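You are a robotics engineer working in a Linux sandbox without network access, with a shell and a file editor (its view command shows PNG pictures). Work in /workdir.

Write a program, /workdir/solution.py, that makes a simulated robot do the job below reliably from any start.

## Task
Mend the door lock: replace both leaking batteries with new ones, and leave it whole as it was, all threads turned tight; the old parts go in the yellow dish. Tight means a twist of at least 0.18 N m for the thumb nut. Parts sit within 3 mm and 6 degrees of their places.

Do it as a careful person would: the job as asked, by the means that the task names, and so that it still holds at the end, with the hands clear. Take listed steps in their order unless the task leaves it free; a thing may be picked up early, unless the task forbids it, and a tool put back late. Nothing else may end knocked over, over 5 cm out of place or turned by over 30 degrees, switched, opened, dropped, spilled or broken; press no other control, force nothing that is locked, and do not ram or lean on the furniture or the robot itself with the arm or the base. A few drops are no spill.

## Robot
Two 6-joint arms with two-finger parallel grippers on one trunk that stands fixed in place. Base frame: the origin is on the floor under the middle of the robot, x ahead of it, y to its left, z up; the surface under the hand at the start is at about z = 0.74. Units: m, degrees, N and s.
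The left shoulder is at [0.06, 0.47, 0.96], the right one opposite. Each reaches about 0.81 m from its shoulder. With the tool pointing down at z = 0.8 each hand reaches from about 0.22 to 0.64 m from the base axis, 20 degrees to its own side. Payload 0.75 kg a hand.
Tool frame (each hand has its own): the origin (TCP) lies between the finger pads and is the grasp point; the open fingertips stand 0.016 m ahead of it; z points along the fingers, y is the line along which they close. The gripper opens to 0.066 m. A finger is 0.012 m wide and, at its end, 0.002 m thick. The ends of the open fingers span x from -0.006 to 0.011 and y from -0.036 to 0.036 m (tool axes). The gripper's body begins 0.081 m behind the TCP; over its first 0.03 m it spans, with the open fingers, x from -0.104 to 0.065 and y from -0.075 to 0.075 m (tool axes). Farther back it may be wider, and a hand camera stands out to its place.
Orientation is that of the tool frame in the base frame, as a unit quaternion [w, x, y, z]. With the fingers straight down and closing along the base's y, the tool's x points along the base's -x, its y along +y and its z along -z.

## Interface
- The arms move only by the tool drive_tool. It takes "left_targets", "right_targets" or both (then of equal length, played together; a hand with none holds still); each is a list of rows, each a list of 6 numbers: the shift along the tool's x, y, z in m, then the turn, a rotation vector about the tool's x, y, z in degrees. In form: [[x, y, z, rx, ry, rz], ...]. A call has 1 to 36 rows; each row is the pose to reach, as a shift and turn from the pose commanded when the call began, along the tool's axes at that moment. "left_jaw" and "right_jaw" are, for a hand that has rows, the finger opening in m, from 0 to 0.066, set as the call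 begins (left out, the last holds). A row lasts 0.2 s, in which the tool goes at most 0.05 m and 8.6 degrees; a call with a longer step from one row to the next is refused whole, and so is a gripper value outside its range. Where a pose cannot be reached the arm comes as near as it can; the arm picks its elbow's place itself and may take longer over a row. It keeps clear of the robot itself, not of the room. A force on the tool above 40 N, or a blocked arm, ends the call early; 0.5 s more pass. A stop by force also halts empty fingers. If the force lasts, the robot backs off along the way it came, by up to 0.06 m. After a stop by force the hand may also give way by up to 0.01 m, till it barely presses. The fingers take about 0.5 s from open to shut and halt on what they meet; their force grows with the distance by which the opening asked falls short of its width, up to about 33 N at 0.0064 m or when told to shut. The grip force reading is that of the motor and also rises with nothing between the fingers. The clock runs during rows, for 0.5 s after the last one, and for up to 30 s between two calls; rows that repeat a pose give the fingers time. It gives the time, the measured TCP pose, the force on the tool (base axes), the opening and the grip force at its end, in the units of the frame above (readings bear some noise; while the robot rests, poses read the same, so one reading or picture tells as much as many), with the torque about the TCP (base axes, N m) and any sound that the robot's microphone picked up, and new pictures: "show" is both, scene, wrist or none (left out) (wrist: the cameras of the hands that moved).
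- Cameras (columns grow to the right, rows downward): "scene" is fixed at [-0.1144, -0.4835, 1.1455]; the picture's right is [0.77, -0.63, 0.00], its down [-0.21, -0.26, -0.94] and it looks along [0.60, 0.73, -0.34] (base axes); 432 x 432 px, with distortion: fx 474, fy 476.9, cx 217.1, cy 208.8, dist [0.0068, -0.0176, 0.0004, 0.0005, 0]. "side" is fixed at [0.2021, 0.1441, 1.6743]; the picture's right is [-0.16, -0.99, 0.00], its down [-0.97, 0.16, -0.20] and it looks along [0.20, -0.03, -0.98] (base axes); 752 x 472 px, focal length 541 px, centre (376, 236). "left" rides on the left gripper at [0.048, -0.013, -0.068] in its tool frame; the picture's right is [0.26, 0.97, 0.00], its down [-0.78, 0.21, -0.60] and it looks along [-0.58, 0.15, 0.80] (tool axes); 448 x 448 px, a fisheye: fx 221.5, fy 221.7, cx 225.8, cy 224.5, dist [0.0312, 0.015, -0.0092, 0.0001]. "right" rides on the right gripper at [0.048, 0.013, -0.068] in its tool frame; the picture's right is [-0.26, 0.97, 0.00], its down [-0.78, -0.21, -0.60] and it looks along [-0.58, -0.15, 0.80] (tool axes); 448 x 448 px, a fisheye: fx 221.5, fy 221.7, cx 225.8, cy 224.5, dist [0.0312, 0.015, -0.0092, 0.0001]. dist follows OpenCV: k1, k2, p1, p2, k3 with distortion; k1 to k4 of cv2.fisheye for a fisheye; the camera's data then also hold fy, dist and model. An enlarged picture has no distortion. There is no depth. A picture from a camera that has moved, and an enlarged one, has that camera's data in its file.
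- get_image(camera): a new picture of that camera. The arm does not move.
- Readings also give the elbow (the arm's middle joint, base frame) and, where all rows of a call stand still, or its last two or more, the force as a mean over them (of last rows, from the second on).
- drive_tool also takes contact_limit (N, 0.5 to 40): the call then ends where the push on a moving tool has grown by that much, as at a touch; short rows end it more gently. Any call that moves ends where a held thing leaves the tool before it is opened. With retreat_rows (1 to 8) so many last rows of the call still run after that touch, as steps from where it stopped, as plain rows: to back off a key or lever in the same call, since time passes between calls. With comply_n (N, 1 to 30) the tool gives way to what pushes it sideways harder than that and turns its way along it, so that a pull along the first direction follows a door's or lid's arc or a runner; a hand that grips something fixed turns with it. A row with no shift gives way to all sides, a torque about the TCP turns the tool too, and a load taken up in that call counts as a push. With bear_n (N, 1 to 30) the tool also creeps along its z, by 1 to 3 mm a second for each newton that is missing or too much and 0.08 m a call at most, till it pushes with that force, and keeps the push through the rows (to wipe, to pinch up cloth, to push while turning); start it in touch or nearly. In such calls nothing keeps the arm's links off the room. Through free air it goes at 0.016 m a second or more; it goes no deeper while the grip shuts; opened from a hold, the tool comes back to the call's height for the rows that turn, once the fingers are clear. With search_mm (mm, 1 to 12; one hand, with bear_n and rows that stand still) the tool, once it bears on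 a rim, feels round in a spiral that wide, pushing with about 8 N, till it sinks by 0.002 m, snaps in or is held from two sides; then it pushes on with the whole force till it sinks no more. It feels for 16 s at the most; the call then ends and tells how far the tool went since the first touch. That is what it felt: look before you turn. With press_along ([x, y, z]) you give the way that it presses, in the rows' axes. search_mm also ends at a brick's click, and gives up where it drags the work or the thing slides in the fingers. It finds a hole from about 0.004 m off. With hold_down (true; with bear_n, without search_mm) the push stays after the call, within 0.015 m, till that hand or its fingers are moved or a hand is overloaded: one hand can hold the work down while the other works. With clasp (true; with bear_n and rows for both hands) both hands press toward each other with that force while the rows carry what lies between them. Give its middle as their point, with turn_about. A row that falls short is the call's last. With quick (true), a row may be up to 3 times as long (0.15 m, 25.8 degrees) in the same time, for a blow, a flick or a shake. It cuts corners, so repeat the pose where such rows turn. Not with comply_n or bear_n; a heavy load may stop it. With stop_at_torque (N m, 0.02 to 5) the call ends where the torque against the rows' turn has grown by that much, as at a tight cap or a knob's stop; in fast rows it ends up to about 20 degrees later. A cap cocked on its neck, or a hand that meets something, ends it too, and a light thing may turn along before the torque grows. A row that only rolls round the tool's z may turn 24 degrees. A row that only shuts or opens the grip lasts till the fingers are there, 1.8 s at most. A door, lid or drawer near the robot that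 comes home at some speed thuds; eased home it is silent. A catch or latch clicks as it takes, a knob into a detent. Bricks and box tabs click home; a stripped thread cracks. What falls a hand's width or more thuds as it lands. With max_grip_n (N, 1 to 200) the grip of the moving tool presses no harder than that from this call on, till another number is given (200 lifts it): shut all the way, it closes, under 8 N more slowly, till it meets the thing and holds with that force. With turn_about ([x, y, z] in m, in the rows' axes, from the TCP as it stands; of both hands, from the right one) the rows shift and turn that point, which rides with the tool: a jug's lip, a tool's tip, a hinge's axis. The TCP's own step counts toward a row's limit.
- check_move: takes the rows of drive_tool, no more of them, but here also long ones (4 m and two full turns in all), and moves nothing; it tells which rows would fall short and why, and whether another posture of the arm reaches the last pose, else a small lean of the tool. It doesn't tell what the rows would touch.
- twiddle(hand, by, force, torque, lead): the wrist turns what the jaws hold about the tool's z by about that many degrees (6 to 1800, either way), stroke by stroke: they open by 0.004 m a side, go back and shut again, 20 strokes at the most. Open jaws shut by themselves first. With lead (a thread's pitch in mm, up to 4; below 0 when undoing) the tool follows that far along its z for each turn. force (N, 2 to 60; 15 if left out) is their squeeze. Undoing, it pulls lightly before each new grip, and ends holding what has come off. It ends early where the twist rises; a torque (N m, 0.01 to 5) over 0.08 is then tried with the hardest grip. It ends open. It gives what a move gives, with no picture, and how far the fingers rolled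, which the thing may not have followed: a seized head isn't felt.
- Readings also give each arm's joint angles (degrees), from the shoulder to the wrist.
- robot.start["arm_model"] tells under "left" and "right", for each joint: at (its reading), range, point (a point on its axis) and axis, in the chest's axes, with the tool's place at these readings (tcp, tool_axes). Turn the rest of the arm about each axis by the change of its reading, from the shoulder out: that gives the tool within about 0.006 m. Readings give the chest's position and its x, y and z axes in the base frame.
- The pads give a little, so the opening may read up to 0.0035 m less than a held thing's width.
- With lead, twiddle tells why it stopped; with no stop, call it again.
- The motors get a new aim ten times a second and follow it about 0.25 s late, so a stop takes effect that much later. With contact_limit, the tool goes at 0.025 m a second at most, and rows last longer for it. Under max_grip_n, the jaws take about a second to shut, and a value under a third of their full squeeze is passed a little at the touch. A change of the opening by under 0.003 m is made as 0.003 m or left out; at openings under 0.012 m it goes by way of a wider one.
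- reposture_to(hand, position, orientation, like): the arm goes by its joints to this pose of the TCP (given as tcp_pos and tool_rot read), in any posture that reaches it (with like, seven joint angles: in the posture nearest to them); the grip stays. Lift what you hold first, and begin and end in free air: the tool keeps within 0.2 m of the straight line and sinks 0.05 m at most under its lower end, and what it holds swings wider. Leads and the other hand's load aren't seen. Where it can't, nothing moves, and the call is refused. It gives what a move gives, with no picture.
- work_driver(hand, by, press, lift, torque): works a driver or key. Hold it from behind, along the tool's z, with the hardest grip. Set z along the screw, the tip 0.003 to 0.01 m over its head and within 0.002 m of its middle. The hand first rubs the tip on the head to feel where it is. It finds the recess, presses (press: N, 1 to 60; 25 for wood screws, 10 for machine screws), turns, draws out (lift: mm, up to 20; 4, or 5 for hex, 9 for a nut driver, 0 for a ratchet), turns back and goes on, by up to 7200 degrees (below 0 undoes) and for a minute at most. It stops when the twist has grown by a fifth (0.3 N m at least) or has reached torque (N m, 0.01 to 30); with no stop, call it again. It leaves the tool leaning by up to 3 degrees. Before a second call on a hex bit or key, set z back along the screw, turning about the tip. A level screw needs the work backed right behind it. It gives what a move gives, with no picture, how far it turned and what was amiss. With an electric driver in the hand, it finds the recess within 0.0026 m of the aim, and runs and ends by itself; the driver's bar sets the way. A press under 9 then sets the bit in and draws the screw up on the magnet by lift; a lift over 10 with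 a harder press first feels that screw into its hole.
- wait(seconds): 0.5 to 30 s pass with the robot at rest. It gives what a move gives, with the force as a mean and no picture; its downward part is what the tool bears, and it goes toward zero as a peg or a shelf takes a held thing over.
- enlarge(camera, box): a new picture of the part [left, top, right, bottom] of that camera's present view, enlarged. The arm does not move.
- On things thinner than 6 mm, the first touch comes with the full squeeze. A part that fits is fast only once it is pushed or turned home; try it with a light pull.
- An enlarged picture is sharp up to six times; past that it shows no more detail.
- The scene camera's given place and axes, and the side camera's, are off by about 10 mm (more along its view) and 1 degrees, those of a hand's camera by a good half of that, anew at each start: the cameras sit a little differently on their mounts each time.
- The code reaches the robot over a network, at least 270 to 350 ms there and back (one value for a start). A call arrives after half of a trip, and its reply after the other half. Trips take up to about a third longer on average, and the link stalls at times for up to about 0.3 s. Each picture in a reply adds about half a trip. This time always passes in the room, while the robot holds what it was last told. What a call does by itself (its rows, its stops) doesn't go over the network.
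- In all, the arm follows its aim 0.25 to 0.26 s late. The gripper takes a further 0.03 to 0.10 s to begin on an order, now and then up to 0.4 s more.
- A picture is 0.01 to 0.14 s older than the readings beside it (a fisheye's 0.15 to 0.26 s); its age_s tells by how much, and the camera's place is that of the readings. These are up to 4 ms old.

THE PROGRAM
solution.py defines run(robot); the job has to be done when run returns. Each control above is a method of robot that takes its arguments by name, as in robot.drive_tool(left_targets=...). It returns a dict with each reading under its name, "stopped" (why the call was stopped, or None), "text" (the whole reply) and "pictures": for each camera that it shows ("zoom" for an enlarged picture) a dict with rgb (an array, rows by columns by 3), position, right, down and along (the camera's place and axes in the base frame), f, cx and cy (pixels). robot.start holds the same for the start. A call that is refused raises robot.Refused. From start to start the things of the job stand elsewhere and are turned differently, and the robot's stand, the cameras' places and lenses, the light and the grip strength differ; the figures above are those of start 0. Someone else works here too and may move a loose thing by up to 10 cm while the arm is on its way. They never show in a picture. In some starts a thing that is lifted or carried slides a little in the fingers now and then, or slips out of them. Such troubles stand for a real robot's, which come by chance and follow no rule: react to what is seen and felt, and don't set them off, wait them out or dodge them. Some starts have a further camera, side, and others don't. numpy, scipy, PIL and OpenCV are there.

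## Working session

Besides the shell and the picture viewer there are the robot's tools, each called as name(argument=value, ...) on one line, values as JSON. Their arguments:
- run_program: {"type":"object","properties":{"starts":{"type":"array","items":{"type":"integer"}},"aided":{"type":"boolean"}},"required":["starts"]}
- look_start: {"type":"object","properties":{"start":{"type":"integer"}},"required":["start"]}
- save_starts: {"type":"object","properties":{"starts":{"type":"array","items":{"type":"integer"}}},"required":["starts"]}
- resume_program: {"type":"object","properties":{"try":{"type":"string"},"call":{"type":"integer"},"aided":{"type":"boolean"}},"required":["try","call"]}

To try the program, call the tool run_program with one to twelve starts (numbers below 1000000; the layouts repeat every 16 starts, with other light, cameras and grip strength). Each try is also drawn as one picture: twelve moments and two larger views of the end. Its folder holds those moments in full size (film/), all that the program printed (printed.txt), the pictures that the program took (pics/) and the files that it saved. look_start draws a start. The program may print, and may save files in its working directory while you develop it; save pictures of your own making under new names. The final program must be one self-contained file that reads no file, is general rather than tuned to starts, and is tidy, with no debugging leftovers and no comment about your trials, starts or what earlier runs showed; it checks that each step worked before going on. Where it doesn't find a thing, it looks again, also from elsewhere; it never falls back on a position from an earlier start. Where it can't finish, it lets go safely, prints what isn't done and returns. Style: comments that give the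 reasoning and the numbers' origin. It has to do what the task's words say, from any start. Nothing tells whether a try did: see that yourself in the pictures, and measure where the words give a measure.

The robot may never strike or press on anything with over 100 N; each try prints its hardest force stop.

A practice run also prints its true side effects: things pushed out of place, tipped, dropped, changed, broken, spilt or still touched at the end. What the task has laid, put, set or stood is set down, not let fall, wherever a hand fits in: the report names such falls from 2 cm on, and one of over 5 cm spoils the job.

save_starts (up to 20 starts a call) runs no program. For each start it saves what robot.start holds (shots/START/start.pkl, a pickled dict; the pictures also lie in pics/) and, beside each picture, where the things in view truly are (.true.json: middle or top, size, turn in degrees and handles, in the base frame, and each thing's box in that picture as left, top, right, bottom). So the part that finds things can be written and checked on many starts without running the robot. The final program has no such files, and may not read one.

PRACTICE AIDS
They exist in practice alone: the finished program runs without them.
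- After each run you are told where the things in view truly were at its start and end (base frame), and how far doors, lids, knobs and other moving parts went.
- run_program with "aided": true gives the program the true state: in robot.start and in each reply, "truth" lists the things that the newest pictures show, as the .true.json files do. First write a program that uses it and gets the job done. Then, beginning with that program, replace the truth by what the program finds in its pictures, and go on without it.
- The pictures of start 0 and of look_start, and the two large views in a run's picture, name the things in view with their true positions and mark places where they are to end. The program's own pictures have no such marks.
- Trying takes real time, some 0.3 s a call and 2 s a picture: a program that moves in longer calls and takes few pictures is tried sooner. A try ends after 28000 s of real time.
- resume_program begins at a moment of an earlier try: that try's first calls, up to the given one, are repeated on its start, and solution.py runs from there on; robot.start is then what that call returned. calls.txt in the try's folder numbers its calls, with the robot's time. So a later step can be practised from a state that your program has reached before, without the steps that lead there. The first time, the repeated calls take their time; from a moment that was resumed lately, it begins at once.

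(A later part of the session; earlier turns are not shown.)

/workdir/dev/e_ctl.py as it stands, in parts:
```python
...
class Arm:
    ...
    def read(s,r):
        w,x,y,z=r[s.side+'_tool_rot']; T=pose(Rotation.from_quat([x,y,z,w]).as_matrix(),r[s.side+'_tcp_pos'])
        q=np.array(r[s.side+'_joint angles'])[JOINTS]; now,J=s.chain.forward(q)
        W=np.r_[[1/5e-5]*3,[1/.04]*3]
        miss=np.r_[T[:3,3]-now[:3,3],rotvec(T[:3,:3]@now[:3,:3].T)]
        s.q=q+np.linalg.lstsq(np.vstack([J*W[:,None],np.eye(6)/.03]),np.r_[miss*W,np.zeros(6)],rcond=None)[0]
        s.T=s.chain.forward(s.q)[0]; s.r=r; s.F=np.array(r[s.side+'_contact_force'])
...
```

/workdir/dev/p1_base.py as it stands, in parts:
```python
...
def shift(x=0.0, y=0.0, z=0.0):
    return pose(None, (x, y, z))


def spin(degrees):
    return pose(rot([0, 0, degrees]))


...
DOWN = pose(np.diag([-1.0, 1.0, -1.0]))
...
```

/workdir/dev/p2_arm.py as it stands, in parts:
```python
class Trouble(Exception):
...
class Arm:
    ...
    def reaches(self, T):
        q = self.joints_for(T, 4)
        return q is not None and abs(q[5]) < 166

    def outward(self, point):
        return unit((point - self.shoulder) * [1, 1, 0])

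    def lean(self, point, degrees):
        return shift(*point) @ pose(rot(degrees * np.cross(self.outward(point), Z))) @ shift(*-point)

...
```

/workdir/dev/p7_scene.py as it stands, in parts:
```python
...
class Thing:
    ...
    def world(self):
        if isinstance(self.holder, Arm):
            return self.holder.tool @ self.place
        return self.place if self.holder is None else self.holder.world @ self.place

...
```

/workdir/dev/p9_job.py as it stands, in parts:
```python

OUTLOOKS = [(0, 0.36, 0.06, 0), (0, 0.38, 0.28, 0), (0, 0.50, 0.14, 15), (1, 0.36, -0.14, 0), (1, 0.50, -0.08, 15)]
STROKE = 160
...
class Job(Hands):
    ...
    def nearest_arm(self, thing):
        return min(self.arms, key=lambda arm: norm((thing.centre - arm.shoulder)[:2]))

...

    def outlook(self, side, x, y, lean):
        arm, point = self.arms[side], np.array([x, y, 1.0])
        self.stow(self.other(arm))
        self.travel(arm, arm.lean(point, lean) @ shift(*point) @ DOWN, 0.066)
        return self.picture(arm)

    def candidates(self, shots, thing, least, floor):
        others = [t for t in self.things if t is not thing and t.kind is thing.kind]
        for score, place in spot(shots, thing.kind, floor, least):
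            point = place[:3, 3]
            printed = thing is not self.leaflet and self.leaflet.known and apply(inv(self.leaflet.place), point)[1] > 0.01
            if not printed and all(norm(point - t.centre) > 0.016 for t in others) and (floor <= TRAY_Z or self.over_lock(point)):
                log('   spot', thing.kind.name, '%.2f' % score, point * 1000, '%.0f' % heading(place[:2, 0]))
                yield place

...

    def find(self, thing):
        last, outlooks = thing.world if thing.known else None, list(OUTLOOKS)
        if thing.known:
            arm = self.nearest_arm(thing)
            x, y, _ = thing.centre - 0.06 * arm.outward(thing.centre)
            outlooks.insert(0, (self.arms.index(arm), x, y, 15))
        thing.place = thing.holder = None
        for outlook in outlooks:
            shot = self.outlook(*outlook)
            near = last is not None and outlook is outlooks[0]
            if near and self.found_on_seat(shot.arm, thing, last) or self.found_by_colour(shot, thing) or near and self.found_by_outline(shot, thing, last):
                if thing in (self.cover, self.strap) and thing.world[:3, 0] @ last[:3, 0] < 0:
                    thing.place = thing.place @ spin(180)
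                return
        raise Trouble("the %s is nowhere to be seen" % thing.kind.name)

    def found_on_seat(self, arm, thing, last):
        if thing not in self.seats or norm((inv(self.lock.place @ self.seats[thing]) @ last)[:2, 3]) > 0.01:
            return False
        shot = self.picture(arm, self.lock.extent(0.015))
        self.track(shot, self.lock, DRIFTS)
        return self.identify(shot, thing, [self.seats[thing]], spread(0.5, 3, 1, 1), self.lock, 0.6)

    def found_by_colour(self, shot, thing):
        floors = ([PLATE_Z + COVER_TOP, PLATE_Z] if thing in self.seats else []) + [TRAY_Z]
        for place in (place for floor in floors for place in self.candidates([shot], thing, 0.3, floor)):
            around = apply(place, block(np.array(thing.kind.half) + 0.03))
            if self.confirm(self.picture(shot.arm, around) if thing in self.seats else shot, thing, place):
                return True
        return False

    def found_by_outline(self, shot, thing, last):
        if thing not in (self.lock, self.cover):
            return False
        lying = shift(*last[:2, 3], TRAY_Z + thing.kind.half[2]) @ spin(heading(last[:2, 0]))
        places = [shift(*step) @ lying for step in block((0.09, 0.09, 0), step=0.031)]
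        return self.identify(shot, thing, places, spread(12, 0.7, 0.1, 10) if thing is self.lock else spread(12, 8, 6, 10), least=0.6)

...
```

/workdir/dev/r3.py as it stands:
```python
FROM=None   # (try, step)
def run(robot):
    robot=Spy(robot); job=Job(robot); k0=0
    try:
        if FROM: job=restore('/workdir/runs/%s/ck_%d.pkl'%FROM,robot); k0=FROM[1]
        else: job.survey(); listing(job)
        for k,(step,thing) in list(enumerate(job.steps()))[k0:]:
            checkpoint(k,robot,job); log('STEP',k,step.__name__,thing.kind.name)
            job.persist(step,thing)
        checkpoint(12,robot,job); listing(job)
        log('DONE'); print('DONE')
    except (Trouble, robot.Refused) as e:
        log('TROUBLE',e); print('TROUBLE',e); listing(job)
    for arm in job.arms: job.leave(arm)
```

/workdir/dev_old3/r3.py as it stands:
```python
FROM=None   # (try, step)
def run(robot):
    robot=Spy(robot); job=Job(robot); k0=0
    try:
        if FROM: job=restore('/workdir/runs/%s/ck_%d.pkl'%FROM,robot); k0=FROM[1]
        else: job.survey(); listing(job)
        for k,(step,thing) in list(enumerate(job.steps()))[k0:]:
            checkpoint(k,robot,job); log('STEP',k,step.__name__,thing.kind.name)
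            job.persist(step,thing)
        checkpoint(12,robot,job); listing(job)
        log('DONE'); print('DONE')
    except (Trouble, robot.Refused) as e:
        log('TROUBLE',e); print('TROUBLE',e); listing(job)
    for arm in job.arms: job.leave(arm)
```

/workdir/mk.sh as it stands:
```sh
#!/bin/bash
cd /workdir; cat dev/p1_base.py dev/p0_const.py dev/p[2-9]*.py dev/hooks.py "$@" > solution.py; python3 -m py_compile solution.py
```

```bash
cd /workdir; python3 - <<'EOF'
def sub(p,a,b):
    s=open('dev/'+p).read(); assert s.count(a)==1,(p,a,s.count(a)); open('dev/'+p,'w').write(s.replace(a,b))
sub('p9_job.py',"OUTLOOKS = [(0, 0.36, 0.06, 0), (0, 0.38, 0.28, 0), (0, 0.50, 0.14, 15), (1, 0.36, -0.14, 0), (1, 0.50, -0.08, 15)]",
"OUTLOOKS = [(0, (0.36, 0.06, 1.0), 0), (0, (0.38, 0.28, 1.0), 0), (0, (0.50, 0.14, 1.0), 15),\n            (1, (0.36, -0.14, 1.0), 0), (1, (0.50, -0.08, 1.0), 15)]")
sub('p9_job.py','''    def outlook(self, side, x, y, lean):
        arm, point = self.arms[side], np.array([x, y, 1.0])
''','''    def outlook(self, side, point, lean):
        arm, point = self.arms[side], np.array(point)
''')
sub('p9_job.py',"if t is not thing and t.kind is thing.kind]","if t is not thing and t.kind.half == thing.kind.half]")
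s=open('dev/p9_job.py').read()
a=s[s.index("    def find("):s.index("    def found_on_seat(")]
sub('p9_job.py',a,'''    def outlooks_over(self, thing):
        arm = self.nearest_arm(thing)
        out = arm.outward(thing.centre)
        points = [thing.centre * [1, 1, 0] - back * out + aside * np.cross(Z, out) + height * Z
                  for back, aside, height in ((0.06, 0, 0.97), (0.03, 0.07, 0.92), (0.03, -0.07, 0.92))]
        return [(self.arms.index(arm), point, 15) for point in points if arm.reaches(arm.lean(point, 15) @ shift(*point) @ DOWN)]

    def find(self, thing):
        last, near = (thing.world, self.outlooks_over(thing)) if thing.known else (None, [])
        thing.place = thing.holder = None
        for i, outlook in enumerate(near + OUTLOOKS):
            shot = self.outlook(*outlook)
            if (i < len(near) and self.found_on_seat(shot.arm, thing, last) or self.found_by_colour(shot, thing)
                    or i < len(near) and self.found_by_outline(shot, thing, last)):
                if thing in (self.cover, self.strap) and thing.world[:3, 0] @ last[:3, 0] < 0:
                    thing.place = thing.place @ spin(180)
                return
        raise Trouble("the %s is nowhere to be seen" % thing.kind.name)

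''')
EOF
./mk.sh dev/r3.py
```

```text
(no output)
```

run_program(starts=[9,10,11,12,13,14,15,16,17,20,22,24])

```text
start 9: the program ran to its end; ended at 590 s after 277 calls; force stops 0; side effects: none; picture: runs/026_start9/film.png
truly, at the start (base frame, m): door lock middle [0.408, 0.348, 0.778], turned -92.0 degrees; battery cover middle [0.374, 0.294, 0.779], turned -92.0 degrees; fresh battery middle [0.394, 0.162, 0.754], turned 86.0 degrees; fresh battery middle [0.502, 0.049, 0.761], turned 178.0 degrees; thumb nut middle [0.375, 0.344, 0.803], turned -92.0 degrees; thumb nut middle [0.372, 0.244, 0.803], turned -92.0 degrees; yellow dish top [0.284, 0.029, 0.75], turned -96.0 degrees; yellow dish middle [0.284, 0.029, 0.758], turned -96.0 degrees; cell rest middle [0.419, 0.02, 0.753], turned -96.0 degrees; repair tray middle [0.364, 0.217, 0.747], turned -96.0 degrees; recycling tub middle [0.468, -0.26, 0.75], turned -90.0 degrees; leaflet middle [0.725, 0.056, 0.873], turned -100.0 degrees
truly, at the end (base frame, m): door lock middle [0.406, 0.347, 0.778], turned -93.0 degrees; battery strap middle [0.268, 0.399, 0.75], turned -96.0 degrees; battery cover middle [0.465, 0.3, 0.763], turned -96.0 degrees; fresh battery middle [0.371, 0.313, 0.773], turned 87.0 degrees; fresh battery middle [0.613, 0.023, 0.748], turned -10.0 degrees; thumb nut middle [0.306, 0.361, 0.753], turned -22.0 degrees; thumb nut middle [0.295, 0.275, 0.753], turned -23.0 degrees; leaking battery middle [0.292, 0.036, 0.759], turned -97.0 degrees; leaking battery middle [0.282, 0.005, 0.759], turned -97.0 degrees; yellow dish top [0.284, 0.028, 0.75], turned -96.0 degrees; repair tray middle [0.364, 0.216, 0.747], turned -96.0 degrees; recycling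 tub middle [0.468, -0.26, 0.75], turned -90.0 degrees
Trying again: the fresh cell is not where it was
TROUBLE the fresh cell lies where no hand can take it

start 10: the program ran to its end; ended at 1060 s after 477 calls; force stops 0; side effects: none; picture: runs/026_start10/film.png
truly, at the start (base frame, m): door lock middle [0.413, 0.183, 0.778], turned -126.0 degrees; battery cover middle [0.354, 0.158, 0.779], turned -126.0 degrees; fresh battery middle [0.535, -0.005, 0.754], turned -156.0 degrees; fresh battery middle [0.589, -0.073, 0.748], turned 175.0 degrees; thumb nut middle [0.383, 0.198, 0.803], turned -126.0 degrees; thumb nut middle [0.324, 0.118, 0.803], turned -126.0 degrees; yellow dish top [0.346, -0.075, 0.75], turned -87.0 degrees; yellow dish middle [0.346, -0.075, 0.758], turned -87.0 degrees; cell rest middle [0.481, -0.064, 0.753], turned -87.0 degrees; repair tray middle [0.398, 0.122, 0.747], turned -87.0 degrees; recycling tub middle [0.518, -0.26, 0.75], turned -90.0 degrees; leaflet middle [0.738, 0.1, 0.873], turned -85.0 degrees
truly, at the end (base frame, m): door lock middle [0.411, 0.183, 0.778], turned -128.0 degrees; battery strap middle [0.284, 0.3, 0.75], turned -88.0 degrees; battery cover middle [0.481, 0.122, 0.763], turned -88.0 degrees; fresh battery middle [0.364, 0.174, 0.773], turned 53.0 degrees; fresh battery middle [0.394, 0.038, 0.754], turned 179.0 degrees; thumb nut middle [0.335, 0.249, 0.753], turned -51.0 degrees; thumb nut middle [0.298, 0.199, 0.753], turned -65.0 degrees; leaking battery middle [0.343, -0.058, 0.759], turned -132.0 degrees; leaking battery middle [0.349, -0.107, 0.759], turned -132.0 degrees; yellow dish top [0.347, -0.076, 0.75], turned -87.0 degrees; recycling tub middle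 [0.518, -0.26, 0.75], turned -90.0 degrees; repair tray middle [0.398, 0.122, 0.747], turned -87.0 degrees
Trying again: the fresh cell is caught on something
Trying again: the fresh cell is caught on something
Trying again: the fresh cell is caught on something
Trying again: the fresh cell is caught on something
Trying again: the fresh cell is caught on something
Trying again: the fresh cell is caught on something
Trying again: the fresh cell is caught on something
Trying again: the fresh cell slipped out of the fingers
Trying again: the fresh cell is caught on something
Trying again: the fingers did not close on the fresh cell
Trying again: the fingers did not close on the fresh cell
TROUBLE eight tries with the fresh cell have failed

start 11: the program ran to its end; ended at 1572 s after 744 calls; force stops 0; side effects: none; picture: runs/026_start11/film.png
truly, at the start (base frame, m): door lock middle [0.379, 0.202, 0.778], turned -73.0 degrees; battery cover middle [0.364, 0.139, 0.779], turned -73.0 degrees; fresh battery middle [0.46, -0.171, 0.748], turned 86.0 degrees; fresh battery middle [0.537, 0.02, 0.748], turned -17.0 degrees; thumb nut middle [0.349, 0.187, 0.803], turned -73.0 degrees; thumb nut middle [0.379, 0.092, 0.803], turned -73.0 degrees; yellow dish top [0.289, -0.061, 0.75], turned -91.0 degrees; yellow dish middle [0.289, -0.061, 0.758], turned -91.0 degrees; cell rest middle [0.424, -0.058, 0.753], turned -91.0 degrees; repair tray middle [0.353, 0.133, 0.747], turned -91.0 degrees; recycling tub middle [0.468, -0.26, 0.75], turned -90.0 degrees
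truly, at the end (base frame, m): door lock middle [0.373, 0.203, 0.778], turned -75.0 degrees; battery strap middle [0.356, 0.141, 0.787], turned -75.0 degrees; battery cover middle [0.356, 0.142, 0.779], turned -75.0 degrees; fresh battery middle [0.369, 0.013, 0.755], turned 54.0 degrees; fresh battery middle [0.36, 0.123, 0.773], turned -76.0 degrees; thumb nut middle [0.343, 0.19, 0.803], turned 26.0 degrees; thumb nut middle [0.368, 0.093, 0.803], turned 33.0 degrees; leaking battery middle [0.293, -0.057, 0.759], turned -76.0 degrees; leaking battery middle [0.279, -0.027, 0.759], turned -31.0 degrees; yellow dish top [0.29, -0.062, 0.75], turned -91.0 degrees; recycling tub middle [0.468, -0.26, 0.75], turned -90.0 degrees; repair tray middle [0.353, 0.133, 0.747], turned -91.0 degrees
Trying again: the fingers did not close on the leaking cell
Trying again: the fresh cell is caught on something
Trying again: the fresh cell is caught on something
Trying again: the fresh cell is not where it was
Trying again: the fresh cell is caught on something
Trying again: the fresh cell is caught on something
DONE

start 12: the program ran to its end; ended at 1274 s after 616 calls; force stops 0; side effects: none; picture: runs/026_start12/film.png
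truly, at the start (base frame, m): door lock middle [0.361, 0.298, 0.778], turned -77.0 degrees; battery cover middle [0.341, 0.237, 0.779], turned -77.0 degrees; fresh battery middle [0.58, 0.031, 0.749], turned 144.0 degrees; fresh battery middle [0.433, 0.084, 0.76], turned -155.0 degrees; thumb nut middle [0.33, 0.286, 0.803], turned -77.0 degrees; thumb nut middle [0.353, 0.188, 0.803], turned -77.0 degrees; yellow dish top [0.3, 0.032, 0.75], turned -91.0 degrees; yellow dish middle [0.3, 0.032, 0.758], turned -91.0 degrees; cell rest middle [0.435, 0.035, 0.753], turned -91.0 degrees; repair tray middle [0.362, 0.226, 0.747], turned -91.0 degrees; recycling tub middle [0.468, -0.21, 0.75], turned -90.0 degrees
truly, at the end (base frame, m): door lock middle [0.359, 0.297, 0.778], turned -78.0 degrees; battery cover middle [0.338, 0.236, 0.779], turned -78.0 degrees; fresh battery middle [0.342, 0.218, 0.773], turned 102.0 degrees; fresh battery middle [0.334, 0.255, 0.773], turned -79.0 degrees; thumb nut middle [0.327, 0.285, 0.803], turned 11.0 degrees; thumb nut middle [0.348, 0.187, 0.803], turned 19.0 degrees; leaking battery middle [0.298, 0.034, 0.759], turned -76.0 degrees; leaking battery middle [0.312, 0.008, 0.759], turned -76.0 degrees; yellow dish top [0.301, 0.031, 0.75], turned -91.0 degrees; repair tray middle [0.363, 0.226, 0.747], turned -91.0 degrees; recycling tub middle [0.468, -0.21, 0.75], turned -90.0 degrees; green tea tin middle [0.418, -0.83, 0.777], turned -90.0 degrees
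Trying again: the fingers did not close on the leaking cell
Trying again: the fresh cell is caught on something
DONE

start 13: the program ran to its end; ended at 1196 s after 562 calls; force stops 0; side effects: none; picture: runs/026_start13/film.png
truly, at the start (base frame, m): door lock middle [0.357, 0.203, 0.778], turned -96.0 degrees; battery cover middle [0.319, 0.151, 0.779], turned -96.0 degrees; fresh battery middle [0.484, 0.163, 0.762], turned -58.0 degrees; fresh battery middle [0.473, 0.038, 0.759], turned -91.0 degrees; thumb nut middle [0.324, 0.201, 0.803], turned -96.0 degrees; thumb nut middle [0.313, 0.102, 0.803], turned -96.0 degrees; yellow dish top [0.29, -0.063, 0.75], turned -86.0 degrees; yellow dish middle [0.29, -0.063, 0.758], turned -86.0 degrees; cell rest middle [0.425, -0.049, 0.753], turned -86.0 degrees; repair tray middle [0.337, 0.135, 0.747], turned -86.0 degrees; recycling tub middle [0.418, -0.26, 0.75], turned -90.0 degrees; leaflet middle [0.636, 0.08, 0.873], turned -88.0 degrees
truly, at the end (base frame, m): door lock middle [0.355, 0.201, 0.778], turned -98.0 degrees; battery strap middle [0.315, 0.151, 0.787], turned -97.0 degrees; battery cover middle [0.316, 0.151, 0.779], turned -98.0 degrees; fresh battery middle [0.313, 0.132, 0.773], turned -97.0 degrees; fresh battery middle [0.318, 0.17, 0.773], turned -98.0 degrees; thumb nut middle [0.322, 0.201, 0.803], turned 14.0 degrees; thumb nut middle [0.309, 0.102, 0.803], turned 1.0 degrees; leaking battery middle [0.297, -0.066, 0.759], turned -102.0 degrees; leaking battery middle [0.309, -0.035, 0.759], turned -102.0 degrees; yellow dish top [0.291, -0.064, 0.75], turned -86.0 degrees; recycling tub middle [0.418, -0.26, 0.75], turned -90.0 degrees;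 repair tray middle [0.338, 0.134, 0.747], turned -86.0 degrees
Trying again: the lock is not where it was
Trying again: the lock is not where it was
DONE

start 14: the program ran to its end; ended at 261 s after 113 calls; force stops 0; side effects: none; picture: runs/026_start14/film.png
truly, at the start (base frame, m): door lock middle [0.365, 0.155, 0.778], turned -97.0 degrees; battery cover middle [0.326, 0.104, 0.779], turned -97.0 degrees; fresh battery middle [0.487, 0.102, 0.755], turned 55.0 degrees; fresh battery middle [0.567, 0.013, 0.749], turned -179.0 degrees; thumb nut middle [0.332, 0.154, 0.803], turned -97.0 degrees; thumb nut middle [0.32, 0.054, 0.803], turned -97.0 degrees; yellow dish top [0.306, -0.154, 0.75], turned -94.0 degrees; yellow dish middle [0.306, -0.154, 0.758], turned -94.0 degrees; repair tray middle [0.38, 0.036, 0.747], turned -94.0 degrees; cell rest middle [0.441, -0.158, 0.753], turned -94.0 degrees; leaflet middle [0.689, 0.072, 0.873], turned -86.0 degrees
truly, at the end (base frame, m): door lock middle [0.365, 0.155, 0.778], turned -97.0 degrees; battery cover middle [0.326, 0.104, 0.779], turned -97.0 degrees; fresh battery middle [0.487, 0.102, 0.755], turned 55.0 degrees; fresh battery middle [0.567, 0.013, 0.749], turned -179.0 degrees; thumb nut middle [0.332, 0.153, 0.803], turned -97.0 degrees; thumb nut middle [0.279, 0.213, 0.753], turned -118.0 degrees; yellow dish top [0.307, -0.154, 0.75], turned -94.0 degrees; recycling tub middle [0.468, -0.41, 0.75], turned -90.0 degrees; yellow dish middle [0.307, -0.154, 0.758], turned -94.0 degrees; cell rest middle [0.442, -0.158, 0.753], turned -94.0 degrees
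Trying again: the thumb nut has not come off
Trying again: the thumb nut is not to be seen in the fingers
Trying again: the thumb nut is not to be seen in the fingers
Trying again: the thumb nut is not to be seen in the fingers
Trying again: the thumb nut is not to be seen in the fingers
Trying again: the thumb nut is not to be seen in the fingers
Trying again: the thumb nut is not to be seen in the fingers
Trying again: the thumb nut is not to be seen in the fingers
TROUBLE eight tries with the thumb nut have failed

start 15: the program ran to its end; ended at 661 s after 281 calls; force stops 0; side effects: none; picture: runs/026_start15/film.png
truly, at the start (base frame, m): door lock middle [0.395, 0.249, 0.778], turned -81.0 degrees; battery cover middle [0.37, 0.19, 0.779], turned -81.0 degrees; fresh battery middle [0.284, 0.224, 0.755], turned 0.0 degrees; fresh battery middle [0.514, 0.172, 0.748], turned 144.0 degrees; thumb nut middle [0.363, 0.24, 0.803], turned -81.0 degrees; thumb nut middle [0.378, 0.141, 0.803], turned -81.0 degrees; yellow dish top [0.304, 0.026, 0.75], turned -83.0 degrees; yellow dish middle [0.304, 0.026, 0.758], turned -83.0 degrees; cell rest middle [0.437, 0.047, 0.753], turned -83.0 degrees; repair tray middle [0.34, 0.226, 0.747], turned -83.0 degrees; recycling tub middle [0.418, -0.21, 0.75], turned -90.0 degrees; leaflet middle [0.663, 0.192, 0.873], turned -88.0 degrees
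truly, at the end (base frame, m): door lock middle [0.394, 0.245, 0.778], turned -82.0 degrees; battery strap middle [0.37, 0.186, 0.787], turned -82.0 degrees; battery cover middle [0.37, 0.186, 0.779], turned -81.0 degrees; fresh battery middle [0.285, 0.223, 0.755], turned 0.0 degrees; fresh battery middle [0.516, 0.171, 0.749], turned 144.0 degrees; thumb nut middle [0.362, 0.235, 0.808], turned 167.0 degrees; thumb nut middle [0.43, 0.3, 0.753], turned -9.0 degrees; yellow dish top [0.305, 0.025, 0.75], turned -83.0 degrees; repair tray middle [0.34, 0.226, 0.747], turned -83.0 degrees; recycling tub middle [0.418, -0.21, 0.75], turned -90.0 degrees; green tea tin middle [0.368, -0.83, 0.777], turned -90.0 degrees
Trying again: the thumb nut has not come off
Trying again: the fingers have come off the thumb nut
Trying again: the thumb nut has not come off
Trying again: the thumb nut has not come off
Trying again: the thumb nut has not come off
Trying again: the thumb nut has not come off
Trying again: the thumb nut has not come off
Trying again: the thumb nut has not come off
TROUBLE eight tries with the thumb nut have failed

start 16: the program ran to its end; ended at 598 s after 267 calls; force stops 1, the hardest at 40 N; side effects: none; picture: runs/026_start16/film.png
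truly, at the start (base frame, m): door lock middle [0.392, 0.184, 0.778], turned -71.0 degrees; battery cover middle [0.379, 0.121, 0.779], turned -71.0 degrees; fresh battery middle [0.541, -0.064, 0.748], turned -31.0 degrees; fresh battery middle [0.456, -0.158, 0.755], turned 121.0 degrees; thumb nut middle [0.363, 0.169, 0.803], turned -71.0 degrees; thumb nut middle [0.395, 0.074, 0.803], turned -71.0 degrees; yellow dish top [0.279, -0.101, 0.75], turned -90.0 degrees; yellow dish middle [0.279, -0.101, 0.758], turned -90.0 degrees; cell rest middle [0.414, -0.097, 0.753], turned -90.0 degrees; repair tray middle [0.34, 0.093, 0.747], turned -90.0 degrees; recycling tub middle [0.468, -0.31, 0.75], turned -90.0 degrees; leaflet middle [0.7, 0.099, 0.873], turned -90.0 degrees
truly, at the end (base frame, m): door lock middle [0.391, 0.173, 0.778], turned -71.0 degrees; battery strap middle [0.377, 0.111, 0.787], turned -71.0 degrees; battery cover middle [0.377, 0.111, 0.779], turned -71.0 degrees; fresh battery middle [0.541, -0.064, 0.748], turned -31.0 degrees; fresh battery middle [0.456, -0.158, 0.755], turned 121.0 degrees; thumb nut middle [0.361, 0.158, 0.808], turned -84.0 degrees; thumb nut middle [0.442, 0.158, 0.753], turned -4.0 degrees; yellow dish top [0.279, -0.102, 0.75], turned -90.0 degrees; recycling tub middle [0.468, -0.31, 0.75], turned -90.0 degrees; yellow dish middle [0.279, -0.102, 0.758], turned -90.0 degrees
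Trying again: the thumb nut has not come off
Trying again: the thumb nut has not come off
Trying again: the fingers have come off the thumb nut
Trying again: the thumb nut has not come off
Trying again: the fingers have come off the thumb nut
Trying again: the thumb nut has not come off
Trying again: the fingers have come off the thumb nut
Trying again: the thumb nut has not come off
TROUBLE eight tries with the thumb nut have failed

start 17: the program ran to its end; ended at 1451 s after 696 calls; force stops 0; side effects: none; picture: runs/026_start17/film.png
truly, at the start (base frame, m): door lock middle [0.41, 0.141, 0.778], turned -73.0 degrees; battery cover middle [0.394, 0.079, 0.779], turned -73.0 degrees; fresh battery middle [0.363, -0.037, 0.755], turned 86.0 degrees; fresh battery middle [0.505, -0.063, 0.755], turned -178.0 degrees; thumb nut middle [0.38, 0.126, 0.803], turned -73.0 degrees; thumb nut middle [0.408, 0.031, 0.803], turned -73.0 degrees; yellow dish top [0.315, -0.116, 0.75], turned -97.0 degrees; repair tray middle [0.397, 0.07, 0.747], turned -97.0 degrees; yellow dish middle [0.315, -0.116, 0.758], turned -97.0 degrees; cell rest middle [0.45, -0.127, 0.753], turned -97.0 degrees; leaflet middle [0.698, 0.082, 0.873], turned -91.0 degrees; recycling tub middle [0.468, -0.31, 0.75], turned -90.0 degrees
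truly, at the end (base frame, m): door lock middle [0.405, 0.139, 0.778], turned -76.0 degrees; battery strap middle [0.388, 0.077, 0.787], turned -75.0 degrees; battery cover middle [0.388, 0.077, 0.779], turned -76.0 degrees; fresh battery middle [0.392, 0.059, 0.773], turned 105.0 degrees; fresh battery middle [0.503, -0.066, 0.754], turned -178.0 degrees; thumb nut middle [0.375, 0.126, 0.803], turned 37.0 degrees; thumb nut middle [0.4, 0.029, 0.803], turned -20.0 degrees; leaking battery middle [0.313, -0.092, 0.759], turned -82.0 degrees; leaking battery middle [0.316, -0.138, 0.759], turned -80.0 degrees; yellow dish top [0.316, -0.117, 0.75], turned -97.0 degrees; recycling tub middle [0.468, -0.31, 0.75], turned -90.0 degrees; yellow dish middle [0.316, -0.117, 0.758], turned -97.0 degrees
Trying again: the fresh cell is caught on something
Trying again: the fresh cell is caught on something
DONE

start 20: the program ran to its end; ended at 1378 s after 647 calls; force stops 0; side effects: none; picture: runs/026_start20/film.png
truly, at the start (base frame, m): door lock middle [0.413, 0.28, 0.778], turned -114.0 degrees; battery cover middle [0.36, 0.243, 0.779], turned -114.0 degrees; fresh battery middle [0.519, 0.022, 0.758], turned 100.0 degrees; fresh battery middle [0.528, -0.041, 0.754], turned -179.0 degrees; thumb nut middle [0.381, 0.289, 0.803], turned -114.0 degrees; thumb nut middle [0.34, 0.197, 0.803], turned -114.0 degrees; yellow dish top [0.358, 0.041, 0.75], turned -89.0 degrees; yellow dish middle [0.358, 0.041, 0.758], turned -89.0 degrees; repair tray middle [0.387, 0.163, 0.747], turned -89.0 degrees; cell rest middle [0.467, -0.025, 0.753], turned -89.0 degrees; recycling tub middle [0.418, -0.21, 0.75], turned -90.0 degrees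; leaflet middle [0.677, 0.122, 0.873], turned -87.0 degrees
truly, at the end (base frame, m): door lock middle [0.408, 0.279, 0.778], turned -117.0 degrees; battery cover middle [0.354, 0.245, 0.779], turned -118.0 degrees; fresh battery middle [0.362, 0.262, 0.773], turned -118.0 degrees; fresh battery middle [0.345, 0.228, 0.773], turned 62.0 degrees; thumb nut middle [0.373, 0.136, 0.753], turned -144.0 degrees; thumb nut middle [0.33, 0.201, 0.803], turned -18.0 degrees; leaking battery middle [0.353, 0.036, 0.759], turned -120.0 degrees; leaking battery middle [0.363, 0.068, 0.759], turned -119.0 degrees; yellow dish top [0.355, 0.04, 0.75], turned -90.0 degrees; recycling tub middle [0.418, -0.21, 0.75], turned -90.0 degrees; repair tray middle [0.385, 0.162, 0.747], turned -89.0 degrees; green tea tin middle [0.368, -0.83, 0.777], turned -90.0 degrees
Trying again: the fresh cell is caught on something
Trying again: the fingers did not close on the fresh cell
Trying again: the fingers did not close on the fresh cell
Trying again: the fingers did not close on the fresh cell
Trying again: the fresh cell is caught on something
Trying again: the lock is not where it was
Trying again: the thumb nut is not where it was
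TROUBLE the thumb nut is nowhere to be seen

start 22: the program ran to its end; ended at 1247 s after 638 calls; force stops 0; side effects: none; picture: runs/026_start22/film.png
truly, at the start (base frame, m): door lock middle [0.324, 0.27, 0.778], turned -84.0 degrees; battery cover middle [0.298, 0.211, 0.779], turned -84.0 degrees; fresh battery middle [0.492, 0.065, 0.748], turned -107.0 degrees; fresh battery middle [0.407, 0.207, 0.755], turned 13.0 degrees; thumb nut middle [0.292, 0.261, 0.803], turned -84.0 degrees; thumb nut middle [0.303, 0.162, 0.803], turned -84.0 degrees; yellow dish top [0.25, -0.024, 0.75], turned -89.0 degrees; cell rest middle [0.385, -0.017, 0.753], turned -89.0 degrees; yellow dish middle [0.25, -0.024, 0.758], turned -89.0 degrees; repair tray middle [0.307, 0.172, 0.747], turned -89.0 degrees; recycling tub middle [0.418, -0.21, 0.75], turned -90.0 degrees; leaflet middle [0.659, 0.243, 0.873], turned -96.0 degrees
truly, at the end (base frame, m): door lock middle [0.318, 0.269, 0.778], turned -86.0 degrees; battery cover middle [0.29, 0.212, 0.779], turned -87.0 degrees; fresh battery middle [0.29, 0.193, 0.773], turned -87.0 degrees; fresh battery middle [0.288, 0.231, 0.774], turned 95.0 degrees; thumb nut middle [0.286, 0.262, 0.803], turned 32.0 degrees; thumb nut middle [0.292, 0.162, 0.803], turned 121.0 degrees; leaking battery middle [0.248, -0.019, 0.759], turned -89.0 degrees; leaking battery middle [0.256, -0.048, 0.759], turned -89.0 degrees; yellow dish top [0.251, -0.024, 0.75], turned -89.0 degrees; recycling tub middle [0.418, -0.21, 0.75], turned -90.0 degrees; repair tray middle [0.308, 0.172, 0.747], turned -89.0 degrees; green tea tin middle [0.368, -0.83, 0.777], turned -90.0 degrees
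DONE

start 24: the program ran to its end; ended at 1385 s after 654 calls; force stops 0; side effects: none; picture: runs/026_start24/film.png
truly, at the start (base frame, m): door lock middle [0.405, 0.203, 0.778], turned -80.0 degrees; battery cover middle [0.383, 0.143, 0.779], turned -80.0 degrees; fresh battery middle [0.549, -0.047, 0.759], turned 79.0 degrees; fresh battery middle [0.426, -0.164, 0.755], turned 61.0 degrees; thumb nut middle [0.374, 0.192, 0.803], turned -80.0 degrees; thumb nut middle [0.392, 0.094, 0.803], turned -80.0 degrees; yellow dish top [0.386, -0.03, 0.75], turned -4.0 degrees; yellow dish middle [0.386, -0.03, 0.758], turned -4.0 degrees; cell rest middle [0.485, -0.109, 0.753], turned -94.0 degrees; repair tray middle [0.423, 0.085, 0.747], turned -94.0 degrees; recycling tub middle [0.468, -0.31, 0.75], turned -90.0 degrees; leaflet middle [0.727, 0.035, 0.873], turned -85.0 degrees
truly, at the end (base frame, m): door lock middle [0.403, 0.202, 0.778], turned -81.0 degrees; battery cover middle [0.38, 0.143, 0.779], turned -81.0 degrees; fresh battery middle [0.459, 0.053, 0.755], turned 0.0 degrees; thumb nut middle [0.567, 0.265, 0.759], turned 10.0 degrees; thumb nut middle [0.387, 0.093, 0.803], turned 109.0 degrees; leaking battery middle [0.384, -0.026, 0.759], turned -79.0 degrees; leaking battery middle [0.413, -0.053, 0.759], turned -94.0 degrees; yellow dish top [0.386, -0.03, 0.75], turned -4.0 degrees; recycling tub middle [0.468, -0.31, 0.75], turned -90.0 degrees
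Trying again: the thumb nut has not come off
Trying again: the thumb nut slipped out of the fingers
Trying again: the fresh cell is caught on something
Trying again: the fresh cell is caught on something
Trying again: the fresh cell is caught on something
Trying again: the thumb nut is not where it was
Trying again: the thumb nut is not where it was
Trying again: the thumb nut is not where it was
Trying again: the thumb nut is not where it was
Trying again: the thumb nut is not where it was
Trying again: the thumb nut is not where it was
Trying again: the thumb nut is not where it was
Trying again: the thumb nut is not where it was
TROUBLE eight tries with the thumb nut have failed
```

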